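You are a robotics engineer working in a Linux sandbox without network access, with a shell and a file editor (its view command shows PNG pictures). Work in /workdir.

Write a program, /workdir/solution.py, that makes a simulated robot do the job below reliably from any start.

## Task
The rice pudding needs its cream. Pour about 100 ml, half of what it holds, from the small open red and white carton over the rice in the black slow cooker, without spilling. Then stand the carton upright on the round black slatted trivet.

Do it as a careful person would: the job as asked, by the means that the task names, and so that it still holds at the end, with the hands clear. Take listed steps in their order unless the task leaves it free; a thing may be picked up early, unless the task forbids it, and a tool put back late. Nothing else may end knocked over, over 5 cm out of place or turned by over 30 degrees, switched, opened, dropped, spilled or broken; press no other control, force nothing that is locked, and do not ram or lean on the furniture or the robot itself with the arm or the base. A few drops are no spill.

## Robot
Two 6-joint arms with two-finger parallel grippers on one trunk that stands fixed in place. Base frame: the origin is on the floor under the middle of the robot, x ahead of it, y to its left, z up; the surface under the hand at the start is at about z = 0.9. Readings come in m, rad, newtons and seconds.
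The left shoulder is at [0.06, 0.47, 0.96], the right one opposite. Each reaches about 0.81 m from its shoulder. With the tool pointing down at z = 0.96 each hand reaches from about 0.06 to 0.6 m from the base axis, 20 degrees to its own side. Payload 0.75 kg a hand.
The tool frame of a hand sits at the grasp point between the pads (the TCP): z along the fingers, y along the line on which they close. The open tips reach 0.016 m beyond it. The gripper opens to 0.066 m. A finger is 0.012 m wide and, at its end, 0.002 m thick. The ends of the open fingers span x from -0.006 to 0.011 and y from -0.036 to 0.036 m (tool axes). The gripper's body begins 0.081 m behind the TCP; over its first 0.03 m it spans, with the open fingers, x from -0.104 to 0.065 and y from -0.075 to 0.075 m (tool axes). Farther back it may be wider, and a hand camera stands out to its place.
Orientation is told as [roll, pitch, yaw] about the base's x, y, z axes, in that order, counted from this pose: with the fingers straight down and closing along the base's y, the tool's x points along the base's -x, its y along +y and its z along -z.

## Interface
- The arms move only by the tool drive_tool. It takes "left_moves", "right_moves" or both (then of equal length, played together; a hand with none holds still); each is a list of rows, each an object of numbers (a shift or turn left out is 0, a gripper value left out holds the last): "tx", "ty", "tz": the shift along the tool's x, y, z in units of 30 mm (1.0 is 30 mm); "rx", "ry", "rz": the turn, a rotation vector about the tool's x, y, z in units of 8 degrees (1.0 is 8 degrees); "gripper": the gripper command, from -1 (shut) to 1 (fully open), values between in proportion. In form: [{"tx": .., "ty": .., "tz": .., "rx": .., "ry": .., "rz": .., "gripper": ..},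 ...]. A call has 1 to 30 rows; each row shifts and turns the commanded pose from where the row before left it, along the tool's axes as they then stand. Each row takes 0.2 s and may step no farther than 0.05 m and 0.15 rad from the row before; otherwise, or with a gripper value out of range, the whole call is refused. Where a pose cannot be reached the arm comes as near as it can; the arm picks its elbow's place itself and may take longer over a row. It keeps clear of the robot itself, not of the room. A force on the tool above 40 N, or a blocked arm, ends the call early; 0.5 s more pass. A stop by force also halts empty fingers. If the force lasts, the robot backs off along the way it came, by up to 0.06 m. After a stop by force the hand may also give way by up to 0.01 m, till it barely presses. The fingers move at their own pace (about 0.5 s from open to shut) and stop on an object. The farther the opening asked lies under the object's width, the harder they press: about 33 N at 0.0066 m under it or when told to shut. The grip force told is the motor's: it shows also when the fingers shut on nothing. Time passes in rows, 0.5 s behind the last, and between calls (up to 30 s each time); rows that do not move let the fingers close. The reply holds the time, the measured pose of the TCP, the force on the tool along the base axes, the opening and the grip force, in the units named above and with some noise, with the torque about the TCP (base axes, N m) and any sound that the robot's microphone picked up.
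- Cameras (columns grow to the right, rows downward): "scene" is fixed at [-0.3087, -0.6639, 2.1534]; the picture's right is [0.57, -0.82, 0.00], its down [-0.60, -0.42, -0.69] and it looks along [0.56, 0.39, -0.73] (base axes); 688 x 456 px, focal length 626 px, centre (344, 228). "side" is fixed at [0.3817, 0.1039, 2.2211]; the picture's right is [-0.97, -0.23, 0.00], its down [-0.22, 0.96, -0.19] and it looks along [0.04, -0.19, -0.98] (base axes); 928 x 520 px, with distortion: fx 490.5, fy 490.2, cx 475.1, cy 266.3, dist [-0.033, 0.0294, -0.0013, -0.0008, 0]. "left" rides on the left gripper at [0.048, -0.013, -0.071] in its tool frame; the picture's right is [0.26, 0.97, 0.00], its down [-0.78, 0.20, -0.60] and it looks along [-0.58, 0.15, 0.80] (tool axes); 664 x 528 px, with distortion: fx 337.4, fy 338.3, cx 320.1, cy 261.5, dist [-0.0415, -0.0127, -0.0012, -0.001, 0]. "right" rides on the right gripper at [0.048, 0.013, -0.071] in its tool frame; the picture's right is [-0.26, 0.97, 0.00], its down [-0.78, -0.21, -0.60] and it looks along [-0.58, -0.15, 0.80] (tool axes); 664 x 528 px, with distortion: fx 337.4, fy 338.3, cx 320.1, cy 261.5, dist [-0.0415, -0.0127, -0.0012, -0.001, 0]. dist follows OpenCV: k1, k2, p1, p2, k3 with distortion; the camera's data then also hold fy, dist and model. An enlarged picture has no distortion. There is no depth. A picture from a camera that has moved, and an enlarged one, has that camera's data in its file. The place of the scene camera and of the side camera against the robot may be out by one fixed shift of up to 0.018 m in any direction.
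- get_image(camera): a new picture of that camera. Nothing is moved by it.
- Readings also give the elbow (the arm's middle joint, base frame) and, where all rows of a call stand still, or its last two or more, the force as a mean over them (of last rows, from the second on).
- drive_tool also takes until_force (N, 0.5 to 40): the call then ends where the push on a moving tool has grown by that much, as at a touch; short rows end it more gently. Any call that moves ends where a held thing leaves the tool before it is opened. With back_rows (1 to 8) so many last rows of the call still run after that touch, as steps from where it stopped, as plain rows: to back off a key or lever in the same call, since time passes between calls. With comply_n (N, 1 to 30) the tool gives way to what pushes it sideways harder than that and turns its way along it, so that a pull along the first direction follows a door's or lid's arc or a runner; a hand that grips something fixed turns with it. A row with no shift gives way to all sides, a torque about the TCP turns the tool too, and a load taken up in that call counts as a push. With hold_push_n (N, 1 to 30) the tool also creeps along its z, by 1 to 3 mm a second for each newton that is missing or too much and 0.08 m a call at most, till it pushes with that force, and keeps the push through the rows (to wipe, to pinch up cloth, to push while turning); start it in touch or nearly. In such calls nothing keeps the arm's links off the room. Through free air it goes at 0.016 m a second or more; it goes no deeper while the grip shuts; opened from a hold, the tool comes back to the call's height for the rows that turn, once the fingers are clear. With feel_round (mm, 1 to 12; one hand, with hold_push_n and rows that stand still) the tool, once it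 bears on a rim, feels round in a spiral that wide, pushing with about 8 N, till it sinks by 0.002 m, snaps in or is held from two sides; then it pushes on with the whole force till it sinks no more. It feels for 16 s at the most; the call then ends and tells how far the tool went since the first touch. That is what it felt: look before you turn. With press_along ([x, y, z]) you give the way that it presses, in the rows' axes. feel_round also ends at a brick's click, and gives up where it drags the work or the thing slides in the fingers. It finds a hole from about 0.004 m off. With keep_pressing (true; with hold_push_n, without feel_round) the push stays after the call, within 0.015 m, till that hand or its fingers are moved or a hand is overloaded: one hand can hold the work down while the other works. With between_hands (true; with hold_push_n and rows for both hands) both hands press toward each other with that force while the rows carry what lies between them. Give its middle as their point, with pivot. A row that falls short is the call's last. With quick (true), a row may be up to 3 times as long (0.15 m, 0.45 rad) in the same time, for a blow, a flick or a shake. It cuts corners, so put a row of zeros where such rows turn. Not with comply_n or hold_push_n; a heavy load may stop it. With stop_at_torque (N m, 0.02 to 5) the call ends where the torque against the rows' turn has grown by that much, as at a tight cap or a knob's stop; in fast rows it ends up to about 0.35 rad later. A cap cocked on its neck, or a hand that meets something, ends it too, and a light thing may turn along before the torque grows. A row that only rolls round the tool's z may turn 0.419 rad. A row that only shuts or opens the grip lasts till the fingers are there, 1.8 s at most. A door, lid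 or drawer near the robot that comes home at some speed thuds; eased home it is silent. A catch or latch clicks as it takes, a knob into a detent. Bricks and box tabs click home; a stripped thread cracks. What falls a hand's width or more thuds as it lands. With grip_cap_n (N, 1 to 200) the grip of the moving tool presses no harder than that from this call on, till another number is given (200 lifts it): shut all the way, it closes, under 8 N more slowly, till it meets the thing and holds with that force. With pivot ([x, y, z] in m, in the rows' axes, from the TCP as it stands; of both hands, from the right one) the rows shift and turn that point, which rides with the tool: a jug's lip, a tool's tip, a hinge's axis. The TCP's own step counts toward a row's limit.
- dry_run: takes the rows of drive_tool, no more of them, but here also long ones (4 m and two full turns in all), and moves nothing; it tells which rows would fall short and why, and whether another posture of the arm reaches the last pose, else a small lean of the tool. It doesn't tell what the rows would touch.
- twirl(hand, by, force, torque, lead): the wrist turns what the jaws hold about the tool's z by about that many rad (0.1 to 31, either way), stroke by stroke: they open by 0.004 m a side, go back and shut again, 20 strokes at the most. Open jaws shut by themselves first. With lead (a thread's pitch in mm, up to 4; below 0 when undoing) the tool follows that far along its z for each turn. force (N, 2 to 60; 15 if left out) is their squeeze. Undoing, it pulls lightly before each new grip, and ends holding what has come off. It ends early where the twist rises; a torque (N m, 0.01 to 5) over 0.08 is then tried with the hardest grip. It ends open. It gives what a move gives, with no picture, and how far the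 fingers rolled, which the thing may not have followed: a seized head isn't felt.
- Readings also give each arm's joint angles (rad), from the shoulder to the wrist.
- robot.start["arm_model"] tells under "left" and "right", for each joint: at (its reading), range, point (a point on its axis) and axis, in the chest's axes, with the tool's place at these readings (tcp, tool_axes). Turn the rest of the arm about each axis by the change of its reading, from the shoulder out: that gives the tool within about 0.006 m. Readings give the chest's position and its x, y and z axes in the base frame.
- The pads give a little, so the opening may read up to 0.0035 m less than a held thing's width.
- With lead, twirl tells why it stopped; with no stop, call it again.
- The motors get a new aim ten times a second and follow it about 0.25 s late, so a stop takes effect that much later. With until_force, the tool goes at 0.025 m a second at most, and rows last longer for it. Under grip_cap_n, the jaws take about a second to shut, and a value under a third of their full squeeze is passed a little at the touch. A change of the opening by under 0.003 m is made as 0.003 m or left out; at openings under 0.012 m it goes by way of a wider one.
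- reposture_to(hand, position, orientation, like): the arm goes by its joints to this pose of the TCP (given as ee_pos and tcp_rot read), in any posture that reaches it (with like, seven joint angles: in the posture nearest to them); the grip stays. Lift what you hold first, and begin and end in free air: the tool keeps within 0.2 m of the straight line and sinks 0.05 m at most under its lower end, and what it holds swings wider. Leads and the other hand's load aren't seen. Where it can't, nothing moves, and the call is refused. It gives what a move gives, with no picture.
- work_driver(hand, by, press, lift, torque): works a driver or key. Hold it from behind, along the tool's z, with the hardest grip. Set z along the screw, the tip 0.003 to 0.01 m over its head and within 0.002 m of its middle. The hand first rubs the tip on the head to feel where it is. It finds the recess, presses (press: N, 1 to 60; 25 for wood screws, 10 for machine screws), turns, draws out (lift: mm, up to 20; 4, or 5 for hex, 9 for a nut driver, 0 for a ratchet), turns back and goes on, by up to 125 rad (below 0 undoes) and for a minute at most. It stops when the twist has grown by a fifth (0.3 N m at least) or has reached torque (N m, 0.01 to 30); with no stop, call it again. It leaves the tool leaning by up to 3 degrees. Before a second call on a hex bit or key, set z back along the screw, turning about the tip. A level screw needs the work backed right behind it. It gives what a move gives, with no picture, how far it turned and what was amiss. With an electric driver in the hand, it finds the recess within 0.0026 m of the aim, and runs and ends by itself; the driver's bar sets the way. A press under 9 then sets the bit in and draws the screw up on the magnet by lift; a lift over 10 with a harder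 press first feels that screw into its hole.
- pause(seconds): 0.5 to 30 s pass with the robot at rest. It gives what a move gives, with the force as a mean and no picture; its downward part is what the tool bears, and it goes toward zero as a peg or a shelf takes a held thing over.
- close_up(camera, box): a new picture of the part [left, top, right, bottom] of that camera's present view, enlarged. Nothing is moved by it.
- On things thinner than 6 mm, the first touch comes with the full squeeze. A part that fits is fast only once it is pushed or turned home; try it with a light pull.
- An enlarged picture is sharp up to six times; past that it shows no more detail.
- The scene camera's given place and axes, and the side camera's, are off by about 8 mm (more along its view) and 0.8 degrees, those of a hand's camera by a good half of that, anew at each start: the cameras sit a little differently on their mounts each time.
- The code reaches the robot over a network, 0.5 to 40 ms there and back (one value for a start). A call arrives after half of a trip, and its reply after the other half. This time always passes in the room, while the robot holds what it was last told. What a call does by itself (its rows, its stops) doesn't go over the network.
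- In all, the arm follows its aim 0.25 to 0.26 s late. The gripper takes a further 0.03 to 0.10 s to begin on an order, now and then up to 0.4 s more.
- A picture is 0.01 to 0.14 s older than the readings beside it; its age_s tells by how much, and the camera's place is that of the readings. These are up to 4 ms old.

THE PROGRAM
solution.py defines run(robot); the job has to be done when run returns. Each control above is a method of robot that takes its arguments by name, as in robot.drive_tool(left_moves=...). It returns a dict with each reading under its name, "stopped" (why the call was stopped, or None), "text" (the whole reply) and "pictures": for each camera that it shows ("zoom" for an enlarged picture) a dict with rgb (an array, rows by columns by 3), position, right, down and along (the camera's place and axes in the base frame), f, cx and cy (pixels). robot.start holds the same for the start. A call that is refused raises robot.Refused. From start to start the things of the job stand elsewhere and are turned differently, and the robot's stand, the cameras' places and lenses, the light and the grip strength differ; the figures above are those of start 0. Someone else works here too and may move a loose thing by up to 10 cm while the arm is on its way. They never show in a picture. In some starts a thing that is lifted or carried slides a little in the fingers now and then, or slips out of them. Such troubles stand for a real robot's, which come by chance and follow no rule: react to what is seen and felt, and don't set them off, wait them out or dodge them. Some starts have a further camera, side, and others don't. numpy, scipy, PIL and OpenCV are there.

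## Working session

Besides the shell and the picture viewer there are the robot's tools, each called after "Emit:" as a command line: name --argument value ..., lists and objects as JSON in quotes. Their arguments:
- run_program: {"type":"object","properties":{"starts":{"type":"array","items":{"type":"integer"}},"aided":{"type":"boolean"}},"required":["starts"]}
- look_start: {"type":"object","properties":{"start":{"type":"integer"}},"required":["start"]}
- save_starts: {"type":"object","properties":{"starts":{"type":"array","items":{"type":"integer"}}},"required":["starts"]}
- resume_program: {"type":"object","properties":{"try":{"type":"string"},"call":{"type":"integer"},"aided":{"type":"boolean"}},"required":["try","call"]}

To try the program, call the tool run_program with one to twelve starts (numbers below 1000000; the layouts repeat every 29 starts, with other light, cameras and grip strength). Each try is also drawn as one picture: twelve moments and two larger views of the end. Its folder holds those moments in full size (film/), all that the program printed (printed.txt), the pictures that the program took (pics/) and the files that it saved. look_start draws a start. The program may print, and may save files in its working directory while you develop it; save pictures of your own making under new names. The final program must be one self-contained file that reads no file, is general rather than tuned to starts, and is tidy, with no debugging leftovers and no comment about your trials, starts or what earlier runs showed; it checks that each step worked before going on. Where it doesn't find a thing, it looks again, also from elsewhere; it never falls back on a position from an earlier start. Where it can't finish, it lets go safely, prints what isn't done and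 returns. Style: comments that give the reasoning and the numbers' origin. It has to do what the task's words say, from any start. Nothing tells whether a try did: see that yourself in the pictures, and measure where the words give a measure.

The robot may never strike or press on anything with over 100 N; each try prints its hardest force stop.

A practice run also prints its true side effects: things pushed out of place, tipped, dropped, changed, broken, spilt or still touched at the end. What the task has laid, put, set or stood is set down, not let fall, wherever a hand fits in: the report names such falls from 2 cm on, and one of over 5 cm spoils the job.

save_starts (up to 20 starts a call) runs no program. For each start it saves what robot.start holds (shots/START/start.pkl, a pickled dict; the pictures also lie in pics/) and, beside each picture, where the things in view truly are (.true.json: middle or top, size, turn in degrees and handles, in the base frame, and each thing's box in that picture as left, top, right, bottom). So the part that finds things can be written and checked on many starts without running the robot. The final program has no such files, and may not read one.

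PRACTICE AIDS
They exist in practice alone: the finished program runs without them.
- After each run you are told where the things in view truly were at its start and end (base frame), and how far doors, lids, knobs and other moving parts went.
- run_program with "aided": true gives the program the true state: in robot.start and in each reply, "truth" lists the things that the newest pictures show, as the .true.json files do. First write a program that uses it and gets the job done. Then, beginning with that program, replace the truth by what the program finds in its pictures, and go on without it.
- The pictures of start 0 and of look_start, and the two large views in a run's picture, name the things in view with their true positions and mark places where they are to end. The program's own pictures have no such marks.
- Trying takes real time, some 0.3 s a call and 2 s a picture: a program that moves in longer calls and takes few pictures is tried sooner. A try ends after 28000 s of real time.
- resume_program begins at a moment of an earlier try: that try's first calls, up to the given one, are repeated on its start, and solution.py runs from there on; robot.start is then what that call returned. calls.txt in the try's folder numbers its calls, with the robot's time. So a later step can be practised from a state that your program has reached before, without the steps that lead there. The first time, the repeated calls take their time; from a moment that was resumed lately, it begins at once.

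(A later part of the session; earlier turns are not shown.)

```bash
cd /workdir/dev; cat parts/0_head.py parts/1_vision.py
```

```text
"""Pour half of the cream carton over the rice in the slow cooker, then stand it on the trivet.

Only the right arm reaches the cooker and only the left arm is sure to reach the trivet, so the
right hand pours and stands the carton on the counter between them, and the left hand takes it on.

Lengths are in m and angles in degrees unless they are joint angles (rad). Poses are 4 x 4 matrices
in the base frame. The sizes of things and fingers were measured in the hand cameras' pictures.
"""
import itertools

import cv2
import numpy as np
from scipy.linalg import block_diag
from scipy.optimize import least_squares
from scipy.spatial.transform import Rotation

UP = np.array([0.0, 0.0, 1.0])
COUNTER = 0.9

# The carton's frame stands at the middle of its foot. Its walls bulge, and folded flaps on
# the two y faces make the flat top a little oblong. The spout is in the middle of the top.
BODY, BULGE, TOP, TOP_HALF = 0.0265, 0.002, 0.1205, np.array([0.0269, 0.0284, 0.0])
SPOUT_RADIUS, SPOUT_TOP = 0.0102, 0.133

RICE_RADIUS, RICE_LEVEL = 0.067, 0.945
TRIVET_RADIUS, TRIVET_RIM, TRIVET_TOP, SLAT_PITCH = 0.09, 0.0085, 0.918, 0.0205

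# Straight edges of a finger in tool axes, y counted outward from its pad: the tip, the three
# long edges that leave it, and two sides of the window in its inner face.
FINGER_EDGES = np.array([
    [[0.0096, 0.0000, 0.0150], [-0.0005, 0.0000, 0.0151]],
    [[-0.0005, 0.0000, 0.0151], [-0.0232, 0.0062, -0.0491]],
    [[0.0090, -0.0009, 0.0193], [0.0190, 0.0221, -0.0320]],
    [[0.0096, 0.0000, 0.0150], [0.0194, 0.0056, -0.0372]],
    [[0.0033, 0.0018, -0.0034], [-0.0145, 0.0068, -0.0523]],
    [[0.0033, 0.0018, -0.0034], [0.0106, 0.0059, -0.0415]]])


class Trouble(Exception):
    """A step did not work."""


# ---------------------------------------------------------------------------------- geometry

def turn(vector):
    return Rotation.from_rotvec(vector).as_matrix()


def turn_vector(matrix):
    return Rotation.from_matrix(matrix[:3, :3]).as_rotvec()


def unit(v):
    return v / np.linalg.norm(v, axis=-1, keepdims=True)


def frame(position=(0, 0, 0), axes=np.eye(3)):
    pose = np.eye(4)
    pose[:3, :3], pose[:3, 3] = axes, position
    return pose


def upright(position, yaw=0.0):
    return frame(position, turn(UP * np.radians(yaw)))


def heading(direction):
    return np.degrees(np.arctan2(direction[1], direction[0]))


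def tilt(pose):
    return np.degrees(np.arccos(np.clip(pose[2, 2], -1, 1)))


def apart(a, b):
    """Horizontal distance."""
    return np.linalg.norm((np.asarray(a) - b)[..., :2], axis=-1)


def carried(pose, points):
    return points @ pose[:3, :3].T + pose[:3, 3]


def hand(position, azimuth, pitch, roll=0.0):
    """Tool pose with the camera on top: fingers toward azimuth, pitched down, rolled to the left."""
    level = np.array([[0.0, 0, 1], [0, -1, 0], [1, 0, 0]])
    return frame(position, Rotation.from_euler("ZYX", [azimuth, pitch, -roll], degrees=True).as_matrix() @ level)


def grid(*axes):
    return np.stack(np.meshgrid(*axes, indexing="ij"), -1).reshape(-1, len(axes))


def ring(radius, z, n):
    """Points and tangents of a level circle."""
    a = np.arange(n) * 2 * np.pi / n
    return np.c_[radius * np.cos(a), radius * np.sin(a), np.full(n, z)], np.c_[-np.sin(a), np.cos(a), np.zeros(n)]


def segment(a, b, n):
    """Points and tangents of a straight edge, short of its corners."""
    return a + np.outer(np.linspace(0.1, 0.9, n), b - a), np.tile(unit(b - a), (n, 1))


def joined(edges):
    return [np.vstack(part) for part in zip(*edges)]


# ------------------------------------------------------------------------------------ vision

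class View:
    """A picture and its camera, whose given pose is put right by `correction`."""

    def __init__(self, picture, correction=np.eye(4)):
        self.rgb = picture["rgb"].astype(np.float32)
        self.eye = carried(correction, np.array(picture["position"]))
        self.axes = correction[:3, :3] @ np.c_[picture["right"], picture["down"], picture["along"]]
        self.focal = np.array([picture["f"], picture.get("fy", picture["f"])])
        self.centre = np.array([picture["cx"], picture["cy"]])
        self.dist = picture.get("dist", np.zeros(5))
        self.slopes = {}

    def project(self, points):
        d = (points - self.eye) @ self.axes
        z = np.maximum(d[..., 2], 1e-3)
        x, y = d[..., 0] / z, d[..., 1] / z
        k1, k2, p1, p2, _ = self.dist
        r2 = np.minimum(x * x + y * y, 2.0)  # the lens formula folds back far outside the picture
        k = 1 + k1 * r2 + k2 * r2 * r2
        return self.centre + self.focal * np.stack([x * k + 2 * p1 * x * y + p2 * (r2 + 2 * x * x),
                                                    y * k + 2 * p2 * x * y + p1 * (r2 + 2 * y * y)], -1)

    def sees(self, points):
        uv = self.project(points)
        return (uv > 0).all(-1) & (uv < self.rgb.shape[1::-1]).all(-1)

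    def pixels_per_m(self, point):
        return self.focal[0] / max((point - self.eye) @ self.axes[:, 2], 0.02)

    def sample(self, image, points):
        """Values of `image` at an array of points (n, m, 3); 0 outside the picture."""
        uv = np.clip(self.project(points), -1e4, 1e4).astype(np.float32)
        return np.concatenate([cv2.remap(image, uv[i:i + 30000], None, cv2.INTER_LINEAR)
                               for i in range(0, len(uv), 30000)])

    def steps(self, points, tangents, blur):
        """The step of each colour across edges, toward the right of their tangents.

        The square root of the brightness lets edges in shadow count, too. blur is in pixels.
        """
        blur = round(max(blur, 1.0), 1)
        if blur not in self.slopes:
            soft = cv2.GaussianBlur(np.sqrt(self.rgb / 255), (0, 0), blur)
            self.slopes[blur] = [cv2.Sobel(soft, -1, *d) * (blur * 2.5 / 8) for d in ((1, 0), (0, 1))]
        along = unit(self.project(points + 1e-4 * tangents) - self.project(points) + 1e-12)
        du, dv = (self.sample(slope, points) for slope in self.slopes[blur])
        return dv * along[..., :1] - du * along[..., 1:]

    def plan(self, around, reach, cell):
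        """The picture laid on the level plane through `around`: points and their colours."""
        steps = np.arange(-reach, reach + 1e-6, cell)
        points = (around + grid(steps, steps, [0])).reshape(len(steps), len(steps), 3)
        return points, self.sample(self.rgb, points)


def climb(score, x, spread, rounds=8, tries=300):
    """Maximise a score of many guesses at once, by drawing anew round the best eighth."""
    rng = np.random.default_rng(0)
    root = np.diag(spread)
    for _ in range(rounds):
        guesses = x + rng.standard_normal((tries, len(x))) @ root.T
        best = guesses[np.argsort(score(guesses))[-tries // 8:]]
        scatter = (best - x).T @ (best - x) / len(best)
        x, root = best.mean(0), np.linalg.cholesky(0.8 * scatter + 0.2 * root @ root.T)
    return x, score(x[None])[0]


def support(steps, half):
    """Mean support of edge points, 0 to 1. It saturates, so no one strong edge can pull a fit."""
    steps = np.maximum(steps, 0)
    return (steps / (steps + half)).mean(-1)


def disc_mean(image, inner, outer):
    n = int(np.ceil(outer))
    r = np.hypot(*np.mgrid[-n:n + 1, -n:n + 1])
    kernel = ((r >= inner) & (r <= outer)).astype(np.float32)
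    return cv2.filter2D(image.astype(np.float32), -1, kernel / kernel.sum(), borderType=cv2.BORDER_CONSTANT)


def best_of(points, scores):
    i = np.unravel_index(scores.argmax(), scores.shape)
    return points[i], scores[i]


def fit_fingers(views, opening):
    """How far a hand camera sits off its given place, from views (tool frame) of the open fingers."""
    points, tangents = joined([segment(*(edge + [0, opening / 2, 0]) * [1, side, 1], 10)
                               for side in (1, -1) for edge in FINGER_EDGES])

    def score(shifts, blur):
        return np.mean([support(np.linalg.norm(view.steps(points - shifts[:, None], tangents, blur), axis=2), 0.03)
                        for view in views], 0)

    # The mount is off by about 4 mm each way; three times that is searched.
    shifts = grid(*[np.arange(-0.012, 0.0121, 0.001)] * 3)
    shift = shifts[score(shifts, 3.0).argmax()]
    return climb(lambda s: score(s, 1.2), shift, [0.001] * 3, rounds=5)


def flange_edge(eye, n):
    """The half of the spout's flange that faces `eye` (the carton's frame); the spout hides the rest."""
    points, tangents = ring(0.016, TOP + 0.002, n)
    near = points[:, :2] @ eye[:2] > 0
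    return points[near], tangents[near]


def carton_edges(eye):
    """The carton's edges as seen from `eye` (its frame): points, tangents, and how many of the
    first of them are outline, with the carton on their right."""
    z = np.linspace(0.008, 0.105, 14)
    outline, walls = [], []
    inner = [ring(SPOUT_RADIUS, SPOUT_TOP, 14), flange_edge(eye, 20)]
    for k in range(4):
        out, along, _ = turn(UP * k * np.pi / 2).T
        left, middle, right = ((out + u * along) * TOP_HALF + UP * TOP for u in (1, 0, -1))
        if eye @ out < BODY:
            outline.append(segment(left, right, 10))
        else:
            outline.append(segment((out + along) * BODY, (out - along) * BODY, 10))
            inner.append(segment(left, right, 10))
            if k % 2:  # the flap: a triangle that hangs 25 mm down the wall
                inner += [segment(0.9 * end + 0.1 * middle, middle - 0.025 * UP, 5) for end in (left, right)]
        for u in np.linspace(-1, 1, 7):
            belly = BULGE * (1 - u * u) * np.sin(np.pi * z / TOP)
            walls.append((out + u * along) * BODY + np.outer(belly, out) + np.outer(z, UP))
    walls = np.array(walls)
    bearing = (walls - eye) @ np.cross(UP, eye) / ((eye - walls)[..., :2] @ eye[:2])
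    for outermost, way in ((bearing.argmax(0), -UP), (bearing.argmin(0), UP)):
        outline.append((walls[outermost, np.arange(len(z))], np.tile(way, (len(z), 1))))
    return *joined(outline + inner), sum(len(points) for points, _ in outline)


def fit_carton(view, guess, slack=0.012):
    """The carton's pose from its edges, and their support; slack is how far off the guess may be.
    Red and white are both bright in the red channel, so that channel gives the outline."""
    middle = UP * TOP * 0.7
    centre, axes = carried(guess, middle), guess[:3, :3]
    sight = unit(centre - view.eye)
    # Depth is less sure than the other two ways, and yaw (rad) less than lean.
    play = block_diag(slack * (np.eye(3) + np.outer(sight, sight)), np.diag([0.06, 0.06, 12 * slack]))
    x = np.zeros(6)

    def pose():
        turned = axes @ turn(x @ play[:, 3:])
        return frame(centre + x @ play[:, :3] - turned @ middle, turned)

    for blur, share in ((slack / 3, 1.0), (0.0015, 0.3), (0.0005, 0.1)):
        points, tangents, n = carton_edges(carried(np.linalg.inv(pose()), view.eye))

        def score(guesses):
            shifts, turns = np.hsplit(guesses @ play, 2)
            turned = (axes @ turn(turns)).transpose(0, 2, 1)
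            steps = view.steps((centre + shifts)[:, None] + (points - middle) @ turned, tangents @ turned,
                               blur * view.pixels_per_m(centre))
            doubt = 0.003 * ((turns[:, :2] / 0.06) ** 2).sum(1)
            return support(np.c_[steps[:, :n, 0], np.abs(steps[:, n:]).max(2)], 0.15) - doubt

        x, quality = climb(score, x, np.full(6, share))
    return pose(), quality


def best_fit(view, guesses):
    return max((fit_carton(view, guess) for guess in guesses), key=lambda fit: fit[1])


def follow_slide(view, tool, held):
    """The carton's pose in the tool frame, after any slide since it was `held`.

    Between the pads it can only shift along the tool's x and z and turn about its y. A slide hides
    its walls from the camera, so only the red top and the white spout are fitted.
    """
    eye = carried(np.linalg.inv(tool @ held), view.eye)
    corners = TOP_HALF * [[1, 1, 0], [1, -1, 0], [-1, -1, 0], [-1, 1, 0]] + UP * TOP
    round_red = joined([segment(a, b, 12) for a, b in zip(corners, np.roll(corners, -1, 0))] + [flange_edge(eye, 32)])
    points, tangents = joined([round_red, ring(SPOUT_RADIUS, SPOUT_TOP, 24)])
    middle, n = carried(held, UP * TOP), len(round_red[0])
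    points, tangents = carried(held, points) - middle, tangents @ held[:3, :3].T

    def score(slides, blur):
        turned = (tool[:3, :3] @ turn(slides * [0, 1, 0])).transpose(0, 2, 1)
        steps = view.steps(carried(tool, middle + slides * [1, 0, 1])[:, None] + points @ turned, tangents @ turned,
                           blur * view.pixels_per_m(carried(tool, middle)))
        return support(np.c_[steps[:, :n, 0] - steps[:, :n, 1], np.abs(steps[:, n:]).max(2)], 0.1)

    # As far as it can slide and still be held, and half as far back, as when it is pushed on the counter.
    slides = grid(np.arange(-0.045, 0.02, 0.003), np.arange(-0.3, 0.31, 0.1), np.arange(-0.02, 0.03, 0.003))
    slide = slides[score(slides, 0.002).argmax()]
    for blur in (0.001, 0.0005):
        slide, quality = climb(lambda s: score(s, blur), slide, np.array([2, 80, 2]) * blur, rounds=5)
    # A true fit has 0.4 to 0.7, and a slide of 3 mm leaves the old pose under half of that.
    if quality < 0.35 or score(np.zeros((1, 3)), blur)[0] > 0.6 * quality:
        return held
    return frame(middle + slide * [1, 0, 1], turn(slide * [0, 1, 0])) @ frame(-middle) @ held


def carton_colours(view, feet):
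    """For each foot, 0 to 1: would a carton there be red and white, with dark counter beside it?"""
    inside = np.vstack([grid([-0.015, 0.015], [-0.015, 0.015], np.linspace(0.005, TOP, 10)), ring(0.022, TOP, 16)[0]])
    r, g, b = np.moveaxis(view.sample(view.rgb, feet[:, None] + inside), -1, 0)
    red = (r > 70) & (r - g > 0.25 * r) & (r - g > 4 * (g - b))  # the last term shuts out wood
    white = (r > 70) & (np.minimum(g, b) > 0.65 * r)
    offsets = grid([-0.052, 0.052], np.linspace(0, TOP, 6))
    beside = feet[:, None] + offsets[:, :1] * unit(np.cross(UP, feet - view.eye))[:, None] + offsets[:, 1:] * UP
    dark = view.sample(view.rgb, beside)[..., 0] < 0.6 * np.median(r, 1)[:, None]
    both = np.minimum(red.mean(1) / 0.15, 1) * np.minimum(white.mean(1) / 0.15, 1)
    return (red | white).mean(1) ** 2 * both * dark.mean(1)


def find_carton(view, around, reach):
    """The likeliest foot of the upright carton on the level of `around`, or None."""
    steps = np.arange(-reach, reach + 1e-6, 0.008)
    feet = around + grid(steps, steps, [0])
    foot, score = best_of(feet, carton_colours(view, feet))
    return foot if score > 0.5 else None


def like_rice(rgb):
    """Where a plan of 2 mm cells is bright and grainy."""
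    light = np.sqrt(rgb.min(2) / 255)
    smooth = cv2.GaussianBlur(light, (0, 0), 2)
    return (smooth > 0.42) & (cv2.GaussianBlur(np.abs(light - smooth), (0, 0), 3) > 0.008)


def find_rice(view, around, reach):
    """The middle of the rice, or None: a bright, grainy disc in a ring of black."""
    cell = 0.002
    points, rgb = view.plan(np.r_[around[:2], RICE_LEVEL], reach + 0.13, cell)
    black = view.sees(points) & (rgb.max(2) < 70) & (rgb[..., 0] - rgb[..., 2] < 12)
    place, score = best_of(points, disc_mean(like_rice(rgb), 0, RICE_RADIUS / cell)
                           * disc_mean(black, 0.075 / cell, 0.125 / cell))
    return place if score > 0.3 else None  # the rice gives 0.5 or more


def rice_share(view, middle):
    """How much of the rice's disc round this middle shows rice."""
    points, rgb = view.plan(middle, RICE_RADIUS, 0.002)
    return like_rice(rgb)[apart(points, middle) < RICE_RADIUS].mean()


def find_trivet(view, around, reach, least=0.28):
    """The middle of the trivet's top, or None: a disc of stripes at the slats' pitch, any way round.
    Seen whole, the slats score about 0.5; wood and the other things up to 0.23."""
    cell = 0.003
    points, rgb = view.plan(np.r_[around[:2], TRIVET_TOP], reach + TRIVET_RADIUS, cell)
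    blue = np.log(rgb[..., 2] + 8)  # grey slats stand out best from brown wood in blue
    contrast = np.clip((blue - cv2.GaussianBlur(blue, (0, 0), 0.01 / cell)) / 0.15, -1, 1) * view.sees(points)
    power = np.zeros(blue.shape)
    for way in np.radians(np.arange(0, 180, 10)):
        phase = points[..., :2] @ [np.cos(way), np.sin(way)] * 2 * np.pi / SLAT_PITCH
        wave = [cv2.GaussianBlur(contrast * f(phase), (0, 0), 0.016 / cell) for f in (np.cos, np.sin)]
        power = np.maximum(power, disc_mean(np.hypot(*wave) ** 2, 0, 0.08 / cell))
    place, score = best_of(points, np.sqrt(power))
    if score < least:
        return None

    # The stripes give the middle only roughly where a part is hidden; the rim gives it exactly.
    outer, inner = ring(TRIVET_RADIUS, 0, 60), ring(TRIVET_RADIUS - TRIVET_RIM, 0, 60)
    rim, tangents = joined([(outer[0], -outer[1]), inner])
    x = np.zeros(2)
    for blur, spread in ((0.003, 0.015), (0.001, 0.002)):
        def score_rim(shifts):
            middles = place + np.c_[shifts, np.zeros(len(shifts))]
            return support(view.steps(middles[:, None] + rim, tangents, blur * view.pixels_per_m(place))[..., 2], 0.03)

        x, _ = climb(score_rim, x, [spread] * 2)
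    place = place + np.r_[x, 0]
    return place if view.sees(place + rim).all() else None


def find_handle(view, trivet, behind):
    """Points of light wood near the trivet at the height of the carton's top: the strainer's handle
    reaches out there, from further back than x = behind. The counter is of the same hue, but half as
    bright, and the wooden floor and the carton's shaded wall lie nearer."""
    points, rgb = view.plan(np.r_[trivet[:2], TRIVET_TOP + SPOUT_TOP], 0.2, 0.002)
    r, g, b = np.moveaxis(rgb, -1, 0)
    wood = (r > 1.5 * np.median(r[view.sees(points)])) & (r - b > 0.2 * r) & (r - g < 3 * (g - b))
    _, patches = cv2.connectedComponents(cv2.morphologyEx(wood.astype(np.uint8), cv2.MORPH_OPEN, np.ones((5, 5))))
    rooted = patches[points[..., 0] > behind]
    return points[np.isin(patches, rooted[rooted > 0])]


def below_lip(view, carton):
    """Which 0.5 mm squares are light in a window some 0.02 m wide just under the lip of the tipped carton.
    The crock behind is black, and the carton's top, being red, is dark in green."""
    axis = carton[:3, 2]
    down = unit(axis * axis[2] - UP)
    lip = carried(carton, UP * SPOUT_TOP) + SPOUT_RADIUS * down
    out, drop = np.meshgrid(np.arange(-0.013, 0.009, 0.0005), np.arange(0.007, 0.027, 0.0005))
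    light = view.sample(view.rgb, lip + out[..., None] * axis + drop[..., None] * down)[..., 1] > 90
    return cv2.morphologyEx(light.astype(np.uint8), cv2.MORPH_OPEN, np.ones((3, 3))) > 0  # drops thin glints
```

```bash
cd /workdir/dev; cat parts/2_arm.py parts/3_steps.py
```

```text
# -------------------------------------------------------------------------------------- arms

class Arm:
    """One arm, worked in true poses.

    The joints read a few degrees wrong, which puts the hand 1 to 2 cm and several degrees off.
    `offsets` (true less read angle) are learnt from sightings of the carton, which is known to
    stand upright. `lead` is added to the command to make up for what the soft joints lag.
    """

    JOINTS = [0, 1, 3, 4, 5, 6]  # of the seven that are listed, the third is fixed
    # Measured as command less reading (rad): each joint trails by SAG, and by FRICTION the way it turns.
    SAG = np.array([0.0, -0.009, -0.003, 0.006, 0.0, -0.003])
    FRICTION = np.array([0.0, 0.011, 0.007, 0.003, 0.003, 0.003])

    def __init__(self, robot, side):
        self.robot, self.side, self.reading = robot, side, robot.start
        model = robot.start["arm_model"][side]
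        chest = frame(robot.start["chest position"], np.array(robot.start["chest axes"]).T)
        self.rest, self.limits, points, axes = (np.array(model[key])[self.JOINTS]
                                                for key in ("at", "range", "point", "axis"))
        self.points, self.axes = carried(chest, points), unit(axes @ chest[:3, :3].T)
        self.tool = chest @ frame(model["tcp"], np.array(model["tool_axes"]).T)
        self.offsets, self.camera_shift = np.zeros(6), np.zeros(3)
        self.lead, self.turning = self.SAG, np.zeros(6)
        self.goal, self.sent = self.joints(), self.read_pose()
        self.sightings, self.finger_views = [], []
        self.held = None  # the carton's pose in the tool frame
        self.taken_from = None  # where it stood, and which way the fingers pointed
        self.note_fingers(robot.start["pictures"][side])

    def read(self, name):
        return self.reading[f"{self.side}_{name}"]

    def joints(self):
        return np.array(self.read("joint angles"))[self.JOINTS]

    def read_pose(self):
        return frame(self.read("ee_pos"), Rotation.from_euler("xyz", self.read("tcp_rot")).as_matrix() * [-1, 1, -1])

    def chain(self, angles):
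        """The tool's pose and Jacobian at these joint angles."""
        moved, points, axes = np.eye(4), [], []
        for point, axis, rotation in zip(self.points, self.axes, turn(self.axes * (angles - self.rest)[:, None])):
            points.append(carried(moved, point))
            axes.append(moved[:3, :3] @ axis)
            moved = moved @ frame(point - rotation @ point, rotation)
        pose = moved @ self.tool
        return pose, np.c_[np.cross(axes, pose[:3, 3] - points), axes].T

    def true_pose(self, readings):
        return self.chain(readings + self.offsets)[0]

    def pose(self):
        return self.true_pose(self.joints())

    def carton(self):
        return self.pose() @ self.held

    def solve(self, pose, readings):
        """The joint readings, near the given ones, at which the tool truly has this pose."""
        for _ in range(100):
            now, jacobian = self.chain(readings + self.offsets)
            miss = np.r_[pose[:3, 3] - now[:3, 3], turn_vector(pose @ np.linalg.inv(now))]
            if np.linalg.norm(miss) < 1e-4:
                return readings
            step = np.linalg.solve(jacobian.T @ jacobian + 1e-4 * np.eye(6), jacobian.T @ miss)
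            readings = np.clip(readings + step * min(1, 0.3 / np.abs(step).max()), *self.limits.T)
        raise Trouble(f"the {self.side} hand cannot reach {pose[:3, 3].round(2)}")

    def drive(self, path):
        """Send a path of joint readings as rows, each a step in the axes of the pose before it."""
        for first in range(0, len(path), 30):
            rows, goal, sent = [], self.goal, self.sent
            for readings in path[first:first + 30]:
                # A joint that turns round takes up its friction over three rows or more.
                self.turning = np.clip(self.turning + np.clip((readings - goal) / 0.005, -0.7, 0.7), -1, 1)
                pose = self.chain(readings + self.lead + self.FRICTION * self.turning)[0]
                step = np.linalg.inv(sent) @ pose
                numbers = np.r_[step[:3, 3] / 0.03, turn_vector(step) / np.radians(8)]
                rows.append(dict(zip(("tx", "ty", "tz", "rx", "ry", "rz"), numbers.tolist())))
                goal, sent = readings, pose
            self.reading = self.robot.drive_tool(**{f"{self.side}_moves": rows})
            self.goal, self.sent = goal, sent
            if self.reading["stopped"]:  # the robot then commands the pose that it stopped in
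                self.goal, self.sent = self.joints(), self.read_pose()
                raise Trouble(f"the {self.side} arm stopped: {self.reading['stopped']}")

    def move(self, *poses, speed=0.15, spin=25.0):
        """Go straight through the poses, easing in and out, at no more than speed (m/s) and spin (deg/s)."""
        poses = [self.true_pose(self.goal), *poses]
        legs = [(b[:3, 3] - a[:3, 3], turn_vector(b @ np.linalg.inv(a))) for a, b in zip(poses, poses[1:])]
        times = np.cumsum([0] + [max(np.linalg.norm(shift) / speed, np.degrees(np.linalg.norm(rotation)) / spin, 0.01)
                                 for shift, rotation in legs])
        path = [self.goal]
        for share in np.interp(eased(times[-1]) * times[-1], times, np.arange(len(times))):
            i = min(int(share), len(legs) - 1)
            shift, rotation = (part * (share - i) for part in legs[i])
            path.append(self.solve(frame(poses[i][:3, 3] + shift, turn(rotation) @ poses[i][:3, :3]), path[-1]))
        if np.abs(np.diff(path, axis=0)).max() > 0.5:
            raise Trouble(f"the {self.side} wrist would flip on its way")
        self.drive(path[1:])

    def swing(self, pose):
        """Go by the joints to a pose with the camera on top.

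        That is half a turn of the last joint from its middle, so only just within its range. The
        seeds bend the wrist toward the robot's middle line, which takes some of the turn off it.
        """
        seed = {"right": [0.3, 0, 1.6, 0.8, 1.0, 2.2], "left": [1.2, 0, 1.6, -1.0, 1.2, -2.0]}[self.side]
        change = self.solve(pose, np.array(seed)) - self.goal
        # No row may exceed 0.05 m or 0.15 rad, at 0.2 s a row; some room is left for the lead.
        rates = np.array([self.chain(self.goal + s * change)[1] @ change for s in np.linspace(0, 1, 9)])
        seconds = max(np.linalg.norm(rates[:, :3], axis=1).max() / 0.18, np.linalg.norm(rates[:, 3:], axis=1).max() / 0.6)
        self.drive(self.goal + np.outer(eased(seconds), change))

    def allow_for_lag(self):
        """Let the next moves lead by what the joints still trail, as they do under a load."""
        self.lead = np.clip(self.lead + 0.8 * (self.goal - self.joints()), -0.04, 0.04)

    def grip(self, command, **options):
        self.reading = self.robot.drive_tool(**{f"{self.side}_moves": [{"gripper": command}] + [{}] * 3}, **options)

    def let_go(self):
        self.grip(1)
        self.held, self.lead = None, self.SAG

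    def snap(self):
        """A picture, with the joint readings that belong to it."""
        picture = self.robot.get_image(camera=self.side)["pictures"][self.side]
        if self.held is None and len(self.finger_views) < 4:
            self.note_fingers(picture)
        return picture, self.joints()

    def view(self, shot):
        picture, readings = shot
        return View(picture, self.true_pose(readings) @ frame(self.camera_shift) @ np.linalg.inv(self.chain(readings)[0]))

    def note_fingers(self, picture):
        """Place the camera against the fingers: they clear the carton by only 4.5 mm a side."""
        self.finger_views.append(View(picture, np.linalg.inv(self.read_pose())))
        self.camera_shift, _ = fit_fingers(self.finger_views, self.read("grip_width"))

    def learn_offsets(self, readings, carton, level):
        """Take in a sighting of the standing carton, and return its pose with the offsets improved.

        In every sighting it must stand upright on its level, and in the same place as in the one
        before. The robust loss lets the last rule go where somebody has moved it.
        """
        in_tool = np.linalg.inv(self.true_pose(readings)) @ carton
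        self.sightings.append((readings, in_tool, level))
        likely = np.radians([1.0, 1.0, 1.0, 3.0, 2.0, 3.0])  # the wrist has the most play

        def misfit(offsets):
            poses = [self.chain(q + offsets)[0] @ seen for q, seen, _ in self.sightings]
            terms = [offsets / likely / 2]
            terms += [np.r_[pose[:2, 2] / 0.015, (pose[2, 3] - z) / 0.003] for pose, (_, _, z) in zip(poses, self.sightings)]
            terms += [np.r_[(carried(a, UP * TOP) - carried(b, UP * TOP))[:2] / 0.003,
                            np.sin(2 * turn_vector(a @ np.linalg.inv(b))[2]) / 0.06] for a, b in zip(poses, poses[1:])]
            return np.concatenate(terms)

        self.offsets = least_squares(misfit, self.offsets, loss="cauchy", x_scale=0.01).x
        return self.true_pose(readings) @ in_tool


def eased(seconds):
    """Shares of a way for rows of 0.2 s, starting and ending softly. The fastest row is as fast
    as an even pace over `seconds` would be."""
    t = np.linspace(0, 1, max(int(np.ceil(1.3 * seconds / 0.2)), 3) + 1)
    pace = np.minimum(np.minimum(t[1:] + t[:-1], 2 - t[1:] - t[:-1]) / 0.44, 1)
    return np.cumsum(pace) / pace.sum()


# ------------------------------------------------------------------------------------- looking

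MIDDLE, REACH = np.array([0.5, 0.0, COUNTER]), 0.6  # the part of the counter that the arms reach
LOOKOUTS = {"right": (-0.1, -0.3, 0.05), "left": (0.2, 0.0, 0.4)}  # y of three looks that cover an arm's part


def fixed_views(robot):
    for camera in ("scene", "side"):
        if camera in robot.start["pictures"]:
            yield View(robot.get_image(camera=camera)["pictures"][camera])


def look_down_at(arm, place):
    """Bring a place into view just beyond the fingertips, from above all that stands on the counter
    (the spoon's handle, at 1.15, is the highest)."""
    ahead = upright(np.r_[place[:2], 1.23], heading(place - arm.points[0]) + 12)
    arm.swing(ahead @ hand([-0.2, 0, 0], 0, 36, 15))


def search(arm, finder):
    """Every place that `finder` makes out: first in the fixed cameras, then in the hand's."""
    def views():
        yield from fixed_views(arm.robot)
        for y in LOOKOUTS[arm.side]:
            look_down_at(arm, np.array([0.4, y, COUNTER]))
            yield arm.view(arm.snap())

    return (place for place in (finder(view, MIDDLE, REACH) for view in views()) if place is not None)


def locate_rice(arm):
    """A shot of the rice, and its place. The cooker's wall often hides it from the fixed cameras, so
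    the hand looks along the back of the counter; a find counts when a second look, aimed at it, agrees."""
    for y in (-0.4, -0.6, -0.2, 0.0):
        place = np.array([0.72, y, RICE_LEVEL])
        look_down_at(arm, place)
        first = find_rice(arm.view(arm.snap()), place, 0.3)
        if first is not None and apart(first, arm.points[0]) < 0.8:
            look_down_at(arm, first)
            shot = arm.snap()
            second = find_rice(arm.view(shot), first, 0.05)
            if second is not None and apart(first, second) < 0.04:
                return shot, second
    raise Trouble("the rice in the slow cooker was not found")


def locate_trivet(arm):
    for place in search(arm, find_trivet):
        return place
    raise Trouble("the trivet was not found")


def sight_carton(arm, expected):
    """The pose of the standing carton within 0.15 m of the expected one, on the same level, or None."""
    shot = arm.snap()
    view = arm.view(shot)
    level = TRIVET_TOP if expected[2, 3] > (COUNTER + TRIVET_TOP) / 2 else COUNTER
    foot = find_carton(view, np.r_[expected[:2, 3], level], 0.15)
    fits = [fit_carton(view, expected, slack=0.006)]
    if foot is not None:
        fits += [fit_carton(view, upright(foot, yaw)) for yaw in range(0, 180, 30)]
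    carton, quality = max(fits, key=lambda fit: fit[1])
    if quality < 0.42 or tilt(carton) > 15:  # a true fit has 0.5 to 0.7
        return None
    return arm.learn_offsets(shot[1], carton, level)


def locate_carton(arm, places):
    """The carton's pose, from a close look at the first of these places that proves right."""
    for foot in places:
        if apart(foot, arm.points[0]) < 0.8:
            look_down_at(arm, foot)
            carton = sight_carton(arm, upright(foot))
            if carton is not None:
                return carton
    raise Trouble("the carton was not found standing within reach")


# -------------------------------------------------------------------------- taking and setting

# Tool poses against the carton, on the way in to the grip. The grip is as low, and the tool as
# level, as the bracket under the gripper allows: it then clears the counter by 25 mm. At the last
# stop before it, the tips are 15 mm short of the carton.
WAY_IN = [hand([-0.16, 0, 0.26], 0, 38), hand([-0.10, 0, 0.16], 0, 22), hand([-0.058, 0, 0.11], 0, 22)]
GRIP = hand([0, 0, 0.091], 0, 22)
GRIP_FORCE = 18  # N; holds the 2 N carton on its side without denting it
CARRY_LEVEL = TRIVET_TOP + 0.022  # of the carton's foot


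def facing(carton, azimuth):
    """The carton's pose, turned by quarters so that its x points most nearly along azimuth."""
    return carton @ upright(0, 90 * round((azimuth - heading(carton[:3, 0])) / 90))


def rise(arm):
    """Draw the hand back a little and up, clear of all that stands on the counter."""
    pose = arm.pose()
    if pose[2, 3] < 1.14:
        back = frame(-0.05 * unit(pose[:3, 2] * [1, 1, 0]) + 0.02 * UP) @ pose
        arm.move(back, frame(np.r_[back[:2, 3], 1.16], pose[:3, :3]), speed=0.08)


def line_up(arm, carton):
    """Come in stop by stop, looking anew at each, since somebody may move the carton meanwhile.
    Returns its pose once the open fingers are squarely before it."""
    stop = 0
    for _ in range(12):
        # With the camera on top, the last joint allows the quarter turn left of the arm's own bearing.
        azimuth = heading(carton[:3, 3] - arm.points[0]) + 49
        if stop == 0:
            arm.swing(facing(carton, azimuth) @ WAY_IN[0])
        else:
            arm.move(facing(carton, azimuth) @ WAY_IN[stop], speed=0.1)
        before, carton = carton, sight_carton(arm, carton)
        if carton is None:
            raise Trouble("the carton is no longer where it was")
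        if apart(before[:3, 3], carton[:3, 3]) > 0.025:
            rise(arm)
            stop = 0
            continue
        miss = np.linalg.inv(facing(carton, azimuth) @ WAY_IN[stop]) @ arm.pose()
        if stop:
            arm.allow_for_lag()
        if stop == 2 and abs(miss[1, 3]) < 0.003 and abs(turn_vector(miss)[0]) < np.radians(2.5):
            return carton
        stop = min(stop + 1, 2)
    raise Trouble(f"the {arm.side} hand could not line up with the carton")


def check_hold(arm, fresh=False):
    """See that the carton is in the fingers, and how it sits in them: a fresh grip may have moved it
    any way, and later it may slide. Returns the view."""
    if arm.read("grip_width") < 0.045:  # it reads 0.054 on the carton
        arm.held = None
        raise Trouble(f"the carton is not in the {arm.side} hand")
    view, tool = arm.view(arm.snap()), arm.pose()
    if fresh:
        carton, quality = fit_carton(view, tool @ arm.held, slack=0.004)
        if quality > 0.35:
            arm.held = np.linalg.inv(tool) @ carton
    arm.held = follow_slide(view, tool, arm.held)
    return view


def check_grip(arm):
    """As check_hold, but the grip must also still be good to go on with. Slid down by 15 mm, the
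    carton hangs by the top 15 mm of its walls, and its first drops would land on a finger."""
    view = check_hold(arm)
    slide = np.linalg.inv(arm.held) - GRIP
    if np.linalg.norm(slide[:3, 3]) > 0.015 or abs(slide[2, 2]) > np.radians(15):
        raise Trouble(f"the carton has slid in the {arm.side} hand")
    return view


def standing(arm, foot, azimuth):
    """The tool pose that has the held carton upright on `foot`, with the fingers along azimuth.

    Pitched less than 14 degrees, the gripper's bracket would come within 10 mm of the counter.
    Should the carton have turned that far in the fingers, it leans by the rest and rights itself.
    """
    face = np.linalg.inv(arm.held)
    face = upright(0, -heading(face[:3, 2])) @ face
    lean = max(np.radians(14) + np.arcsin(face[2, 2]), 0)
    return upright(foot, azimuth) @ frame(0, turn([0, lean, 0])) @ face


def pick_up(arm, carton):
    """Grip the carton and lift it to the carrying level."""
    carton = line_up(arm, carton)
    azimuth = heading(arm.pose()[:3, 2])
    arm.move(facing(carton, azimuth) @ GRIP, speed=0.04)
    arm.grip(-1, grip_cap_n=GRIP_FORCE)
    arm.held, arm.taken_from = np.linalg.inv(arm.pose()) @ carton, (carton[:3, 3], azimuth)
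    check_hold(arm, fresh=True)
    for _ in range(2):  # the second move makes up for the sag under the new load
        arm.move(standing(arm, np.r_[carton[:2, 3], CARRY_LEVEL], azimuth), speed=0.04)
        check_grip(arm)
        arm.allow_for_lag()


def set_down(arm, foot, azimuth):
    """Lower the carton onto `foot` from just above, let go and draw back. Returns its pose."""
    check_hold(arm)
    for height in (0.018, 0.006):
        if arm.carton()[2, 3] > foot[2] + height:
            arm.move(standing(arm, foot + UP * height, azimuth), speed=0.04)
            check_hold(arm)
            if arm.carton()[2, 3] > foot[2] + 0.003:  # not where a slide has brought it down already
                arm.allow_for_lag()
    # Aiming 4 mm too deep covers the error in height; the soft joints make that a light push.
    arm.move(standing(arm, foot - UP * 0.004, azimuth), speed=0.015)
    check_hold(arm)
    carton = arm.carton()
    if carton[2, 3] > foot[2] + 0.008:
        raise Trouble("something is under the carton")
    arm.let_go()
    carton = upright(np.r_[carton[:2, 3], foot[2]], heading(carton[:3, 0]))
    face = facing(carton, azimuth)
    arm.move(face @ WAY_IN[2], speed=0.05)
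    arm.move(face @ WAY_IN[1], face @ WAY_IN[0])
    return carton


def make_safe(arm):
    """Stand a held carton back where it came from, and leave the hand open and up in free air."""
    if arm.held is None:
        if arm.read("grip_width") < 0.06:
            arm.let_go()
        return rise(arm)
    foot, azimuth = arm.taken_from
    check_hold(arm)
    if apart(arm.carton()[:3, 3], foot) > 0.02:
        # First up and toward the robot: the taller things all stand further back.
        clear = frame([-0.04, 0, 0.025]) @ arm.pose()
        level = max((clear @ arm.held)[2, 3], CARRY_LEVEL)
        arm.move(clear, *(standing(arm, np.r_[foot[:2], z], azimuth) for z in (level, CARRY_LEVEL)), speed=0.08)
    set_down(arm, foot, azimuth)
```

```bash
cd /workdir/dev; cat parts/4_pour.py parts/5_run.py; cat harness.py; cat dump.py; cat mk2.sh
```

```text
# ------------------------------------------------------------------------------------- pouring

DRY_TILT = 60  # a carton filled to four fifths would just begin to run here
PORTION = 11.8  # degrees from the first stream until 100 ml are out; measured, 8.5 ml a degree

# The way in over the cooker: how far short of and left of the pouring place, the height, the
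# azimuth against the arm's bearing, the pitch and the roll. The carton's lowest corner clears the
# rim (1.085) by 25 mm. The tool ends nearly level and a little to the right, which keeps the elbow
# bent: stretched, the arm takes its own friction for a collision.
WAY_OVER = [(0.26, 0.03, 1.21, 15, 22, 15), (0.14, 0.02, 1.21, 2, 18, 40),
            (0.07, 0.01, 1.195, -6, 13, 55), (0.0, 0.0, 1.18, -10, 10, DRY_TILT)]


def pouring_way(arm, rice):
    """Tool poses from before the cooker to the one that pours. The stream falls about 0.025 m
    beyond the lip, and is aimed at the near half of the rice."""
    bearing = heading(rice - arm.points[0])
    outward = upright(0, bearing)
    landing = rice + carried(outward, np.array([-0.035, 0, 0]))
    throw = carried(hand(0, bearing + WAY_OVER[-1][3], WAY_OVER[-1][4], 88) @ arm.held, UP * (SPOUT_TOP + 0.025))
    slid_down = max(np.linalg.inv(arm.held)[2, 3] - GRIP[2, 3], 0)
    place = np.r_[(landing - throw)[:2], slid_down]
    return [hand(place + carried(outward, np.array([-short, left, z])), bearing + azimuth, pitch, roll)
            for short, left, z, azimuth, pitch, roll in WAY_OVER]


def roll_to(arm, wanted, rate=12):
    """Tip the carton to this tilt with the last joint alone; the others would stick and slip."""
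    roll = np.zeros(6)
    for _ in range(4):
        roll[5] -= np.radians(wanted - tilt(arm.true_pose(arm.goal + roll) @ arm.held))
    arm.drive(arm.goal + np.outer(eased(abs(np.degrees(roll[5])) / rate), roll))


def tip_till_it_runs(arm):
    """The tilt at which the cream begins to run, which depends on how full the carton is.

    Single drops cover up to 14 mm2 under the lip and a stream 30 or more. Only what was dark in the
    last dry picture counts, so nothing light behind the crock's rim can pass for cream.
    """
    roll_to(arm, 72, rate=5)  # with 200 ml it runs at 82
    dry, began = below_lip(check_grip(arm), arm.carton()), None
    for angle in range(73, 96):  # by 95, less than 100 ml can stay in
        roll_to(arm, angle)
        light = below_lip(check_hold(arm), arm.carton())
        if (light & ~dry).sum() * 0.5 ** 2 < 20:
            dry, began = light, None
        elif began is None:
            began = angle
        else:
            return began
    raise Trouble("no cream was seen to run")


def tip_on(arm, end):
    """Go on to this tilt at about a degree a second, which keeps the stream thin, and let it run dry."""
    now = tilt(arm.carton())
    for angle in np.linspace(now, end, int(abs(end - now)) + 2)[1:]:
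        roll_to(arm, angle)
        check_hold(arm)
    for _ in range(3):  # the stream dies down in 6 to 9 s
        arm.reading = arm.robot.pause(seconds=3)
        check_hold(arm)
        roll_to(arm, end)  # in case the carton has slid


# ------------------------------------------------------------------------------------- the job

HAND_OVER_X = 0.36  # 0.1 m in from the counter's edge


def place_on(trivet, handle):
    """Where on the trivet the carton goes.

    The trivet may overhang the counter's edge, and then tips under a load on the robot's side of its
    middle. So the aim is 0.01 m beyond that, and gives way only to clear the handle by 0.02 m.
    """
    steps = np.arange(-0.036, 0.037, 0.002)
    places = trivet + grid(steps, steps, [0])
    ahead, aside, _ = np.moveaxis(handle[::5] - places[:, None], -1, 0)
    gap = np.hypot(np.maximum(ahead - TOP_HALF[1], 0), np.maximum(np.abs(aside) - 0.036, 0)).min(1, initial=0.02)
    return places[np.argmin(apart(places, trivet + [0.01, 0, 0]) - 5 * gap)]


class Job:
    """The two steps. Each can be begun anew after a mishap, with the hands empty."""

    def __init__(self, robot):
        self.right, self.left = Arm(robot, "right"), Arm(robot, "left")
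        # A tilt leaves the same rest in the carton however often it is reached, so a pour that is
        # begun anew goes to the first one's tilt and lets out no second portion.
        self.last_tilt, self.poured = None, False
        self.trivet = self.handle = None
        # Where the right hand watches from: x, and how far right of the trivet. Each try takes the next.
        self.lookouts = itertools.cycle([(0.4, 0.33), (0.44, 0.31), (0.37, 0.35)])

    def pour(self):
        arm = self.right
        if self.poured:
            return
        shot, rice = locate_rice(arm)
        pick_up(arm, locate_carton(arm, search(arm, find_carton)))
        rice = find_rice(arm.view(shot), rice, 0.06)  # the same picture, now that the arm's offsets are known
        if rice is None:
            raise Trouble("the rice was not found again")
        arm.move(frame(np.r_[arm.pose()[:2, 3], 1.13], arm.pose()[:3, :3]), pouring_way(arm, rice)[0])
        check_grip(arm)
        arm.allow_for_lag()
        way = pouring_way(arm, rice)
        try:
            arm.move(*way[1:3], speed=0.08, spin=15)
            if rice_share(check_grip(arm), rice) < 0.2:  # the carton and a finger hide up to half of it
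                raise Trouble("the rice is not under the spout")
            arm.allow_for_lag()
            arm.move(pouring_way(arm, rice)[-1], speed=0.05, spin=10)
            if self.last_tilt is None:
                self.last_tilt = tip_till_it_runs(arm) + PORTION
            tip_on(arm, self.last_tilt)
            self.poured = True
        finally:
            if arm.held is not None and tilt(arm.carton()) > DRY_TILT + 2:
                roll_to(arm, DRY_TILT)
            reach = apart(arm.pose()[:3, 3], arm.points[0])
            back = [pose for pose in way[:0:-1] if apart(pose[:3, 3], arm.points[0]) < reach - 0.02] + way[:1]
            arm.move(*(frame(UP * 0.01) @ pose for pose in back), speed=0.08, spin=15)

    def hand_over(self):
        """Stand the carton where both arms reach it, short of the trivet and turned so that each
        hand comes at a face. Returns its foot."""
        arm = self.right
        for _ in range(3):
            check_hold(arm)
            spot = np.array([HAND_OVER_X, min(self.trivet[1] - 0.18, 0.0), COUNTER])
            azimuth = heading(spot - arm.points[0]) + 14
            arm.move(*(standing(arm, np.r_[spot[:2], z], azimuth) for z in (1.0, CARRY_LEVEL)))
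            # The trivet may have been moved meanwhile; where the arm hides it, the touch must tell.
            now = (find_trivet(view, self.trivet, 0.15) for view in fixed_views(arm.robot))
            self.trivet = next((place for place in now if place is not None), self.trivet)
            if self.trivet[1] - spot[1] > 0.15:
                return set_down(arm, spot, azimuth)[:3, 3]
        raise Trouble("no free place was found to hand the carton over")

    def take_lookout(self):
        """Post the right hand where it sees the trivet and the handle, before the left one hides them."""
        x, aside = next(self.lookouts)
        lookout = np.array([x, min(self.trivet[1] - aside, -0.13), 1.23])
        self.right.swing(hand(lookout, heading(self.trivet - lookout) - 6, 28, 15))
        view = self.right.view(self.right.snap())
        self.trivet = find_trivet(view, self.trivet, 0.15)
        if self.trivet is None:
            raise Trouble("the right hand's camera does not see the trivet")
        self.handle = find_handle(view, self.trivet, HAND_OVER_X + 0.08)

    def watch(self, carton):
        """The carton's foot as the right hand's camera sees it, and whether that saw the trivet as well.
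        One picture gives the way between them to 3 mm. The carton's given height settles its distance."""
        view = self.right.view(self.right.snap())
        trivet = find_trivet(view, self.trivet, 0.15)
        if trivet is None:  # half hidden, it still counts if its rim is just where it was
            trivet = find_trivet(view, self.trivet, 0.0, least=0.12)
            trivet = trivet if trivet is not None and apart(trivet, self.trivet) < 0.008 else None
        if trivet is not None:
            self.trivet = trivet
        # The two arms disagree by up to 0.03 m.
        seen, quality = best_fit(view, [frame(shift) @ carton for shift in grid([-0.02, 0, 0.02], [-0.02, 0, 0.02], [0])])
        if quality < 0.42:
            raise Trouble("the right hand's camera does not see the carton")
        sight = carried(seen, UP * TOP / 2) - view.eye
        middle = view.eye + sight * (carton[2, 3] + TOP / 2 - view.eye[2]) / sight[2]
        return middle - carton[:3, 2] * TOP / 2, trivet is not None

    def carry_over(self):
        """Bring the carton over its place on the trivet, and return that place. Its own camera is blind
        behind the carton, so the left hand is guided by the right one's."""
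        arm = self.left
        for _ in range(6):
            check_hold(arm)
            carton = arm.carton()
            seen, trivet_seen = self.watch(carton)
            goal = place_on(self.trivet, self.handle)
            to_left = (carton[:3, 3] - seen) * [1, 1, 0]
            if trivet_seen and apart(goal, seen) < 0.006:
                return goal + to_left
            way = [goal]
            if apart(goal, seen) > 0.025:  # a longer way leads round the handle, on the robot's side
                lane = min(goal[0], seen[0], self.handle[:, 0].min(initial=1) - 0.07)
                way = [[lane, seen[1], 0], [lane, goal[1], 0], goal]
            arm.move(*(standing(arm, np.r_[(place + to_left)[:2], CARRY_LEVEL], 0) for place in way), speed=0.08)
            arm.allow_for_lag()
        raise Trouble("the carton could not be brought over the trivet")

    def stand_on_trivet(self):
        right, left = self.right, self.left
        self.trivet = locate_trivet(left)
        if right.held is None:  # begun anew: the carton may be anywhere
            foot = next(search(left, find_carton), None)
            if foot is None or apart(foot, self.trivet) > 0.25:
                pick_up(right, locate_carton(right, search(right, find_carton)))
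            elif apart(foot, self.trivet) < TRIVET_RADIUS:
                foot[2] = TRIVET_TOP
        if right.held is not None:
            foot = self.hand_over()
        self.take_lookout()
        pick_up(left, locate_carton(left, itertools.chain([foot], search(left, find_carton))))
        carton = sight_carton(left, set_down(left, self.carry_over(), 0))
        if carton is None or tilt(carton) > 3.5:  # a tipped trivet leans by 8 degrees
            raise Trouble("the carton does not stand upright")
        foot, trivet_seen = self.watch(carton)
        if not trivet_seen or apart(foot, self.trivet) > 0.055:  # its foot would reach the rim
            raise Trouble("the carton was not seen standing well on the trivet")


def attempt(action, doing, robot):
    try:
        action()
        return True
    except (Trouble, robot.Refused) as trouble:
        print(f"While {doing}: {trouble}.")
        return False


def run(robot):
    job = Job(robot)
    steps = [(job.pour, "pouring the cream"), (job.stand_on_trivet, "standing the carton on the trivet")]

    def clear_hands():
        make_safe(job.left)
        make_safe(job.right)

    for _ in range(8):  # the two steps, and six more tries
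        if attempt(*steps[0], robot):
            steps.pop(0)
            if not steps:
                return print("Done.")
        elif not any(attempt(clear_hands, "clearing the hands", robot) for _ in range(4)):
            break
    attempt(clear_hands, "clearing the hands", robot)
    print("Not done: " + " and ".join(name for _, name in steps) + ".")


# ---- practice harness
import pickle as _pk, traceback as _tb, sys as _sys
_run=run;_LOG=[];_F=None;_ROB=None
np.set_printoptions(suppress=True,linewidth=200)
def log(*a):print(*a,file=_F,flush=True)
def _truth():return _ROB.T.get('heavy cream carton')
class _Rob:
    def __init__(s,r):s._r=r;s.start=r.start;s.Refused=getattr(r,'Refused',Exception);s.n=0;s.T={};s.t=0
    def __getattr__(s,n):
        def f(**k):
            r=getattr(s._r,n)(**k);s.n+=1;s.T.update({t['name']:t for t in r.get('truth') or []});s.t=r.get('time',s.t)
            _LOG.append(('call',s.n,n,k,{a:b for a,b in r.items() if a!='text'}))
            if r.get('stopped') or 'sound' in r.get('text','') or 'short' in r.get('text',''):log('   !!',s.n,r.get('stopped'),[l for l in r['text'].split('\n') if 'sound' in l or 'short' in l])
            return r
        return f
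_drive=Arm.drive
def _d(s,path):
    try:_drive(s,path)
    finally:
        g=s.true_pose(path[-1]);p=s.pose()
        log(f'{_ROB.n:3d} t{_ROB.t:6.1f} {s.side[0]} n{len(path):2d} goal',g[:3,3].round(3),'err',((p-g)[:3,3]*1000).round(),np.degrees(turn_vector(p@np.linalg.inv(g))).round(1),'q',s.goal.round(2),'F',round(float(np.linalg.norm(s.read('ft_force')))),'w',s.read('grip_width'),s.read('grasp_force'))
Arm.drive=_d
_fit=fit_carton;_Q=[]
def fit_carton(*a,**k):
    r=_fit(*a,**k);_Q.append(r[1]);return r
_cl=climb;_CL=[0]
def climb(*a,**k):
    r=_cl(*a,**k);_CL[:]=[r[1]];return r
_ch=check_hold
def check_hold(arm,*a,**k):
    _Q.clear();r=_ch(arm,*a,**k);c=arm.pose()@arm.held;t=_truth();g=np.linalg.inv(arm.held)
    log(f'{_ROB.n:3d}    hold q{_CL[-1]:.2f} tcp',(g[:3,3]*1000).round(1),'pitch %.1f'%np.degrees(np.arcsin(-g[2,2])),'side %.1f'%np.degrees(g[2,1]),'tilt %.1f'%tilt(c),'foot',c[:3,3].round(3),('TRUE',t['tilt'],((carried(c,UP*.0665)-t['centre'])*1000).round()) if t else '')
    _LOG.append(('hold',_ROB.n,arm.side,arm.held,arm.pose(),arm.camera_shift,arm.offsets,arm.joints(),_ROB.t));return r
_sc=sight_carton
def sight_carton(arm,*a,**k):
    _Q.clear();c=_sc(arm,*a,**k);t=_truth()
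    log(f'{_ROB.n:3d}    sight q{max(_Q+[0]):.2f}',None if c is None else (c[:3,3].round(4),round(heading(c[:3,0]),1),round(tilt(c),1)),'off',np.degrees(arm.offsets).round(1),'cam',(arm.camera_shift*1000).round(1));return c
def _wrap(n):
    f=globals()[n]
    def g(*a,**k):
        r=f(*a,**k);log('      ',n,None if r is None else np.round(r,3));return r
    globals()[n]=g
for _n in('find_rice','rice_share','place_on','tip_till_it_runs'):_wrap(_n)
_bl=below_lip
def below_lip(*a):
    r=_bl(*a);log('       wet',r.sum()/4);return r
_bo=best_of;_SC=[]
def best_of(*a):
    r=_bo(*a);_SC.append(r[1]);return r
_ft=find_trivet
def find_trivet(*a,**k):
    r=_ft(*a,**k);log('       find_trivet %.2f'%_SC[-1],None if r is None else r.round(3));return r
_w=Job.watch
def _watch(s,*a):
    _Q.clear();r=_w(s,*a);h=s.handle;log(f'{_ROB.n:3d}    watch q{max(_Q):.2f}',r[0].round(3),'to trivet',((s.trivet-r[0])[:2]*1000).round(),r[1],'handle',len(h),h[h[:,0].argmin()].round(3) if len(h) else '');return r
Job.watch=_watch
_pr=print
def print(*a,**k):
    if 'file' not in k and _F:_pr('>>',*a,file=_F)
    _pr(*a,**k)
def run(robot):
    global _F,_ROB
    _F=open('log.txt','w');_ROB=_Rob(robot)
    try:_run(_ROB)
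    except Exception:
        log(_tb.format_exc());print(_tb.format_exc()[-300:])
    _pk.dump((robot.start,_LOG),open('data.pkl','wb'))


def _dump(self):
    arm = self.right
    arm.move(frame(np.r_[arm.pose()[:2, 3], 1.15], arm.pose()[:3, :3]), hand([0.42, -0.22, 1.17], 55, 15, 60))
    for t in (80, 100, 130, 155):
        roll_to(arm, t, rate=6)
    arm.reading = arm.robot.pause(seconds=20)
    roll_to(arm, 60)
Job.stand_on_trivet = _dump
# usage: mk2.sh [extra.py ...]  -> solution.py with harness;  mk2.sh final -> clean
cd /workdir/dev
if [ "$1" = final ]; then cat parts/*.py > ../solution.py; else cat parts/*.py "$@" harness.py > ../solution.py; fi
```

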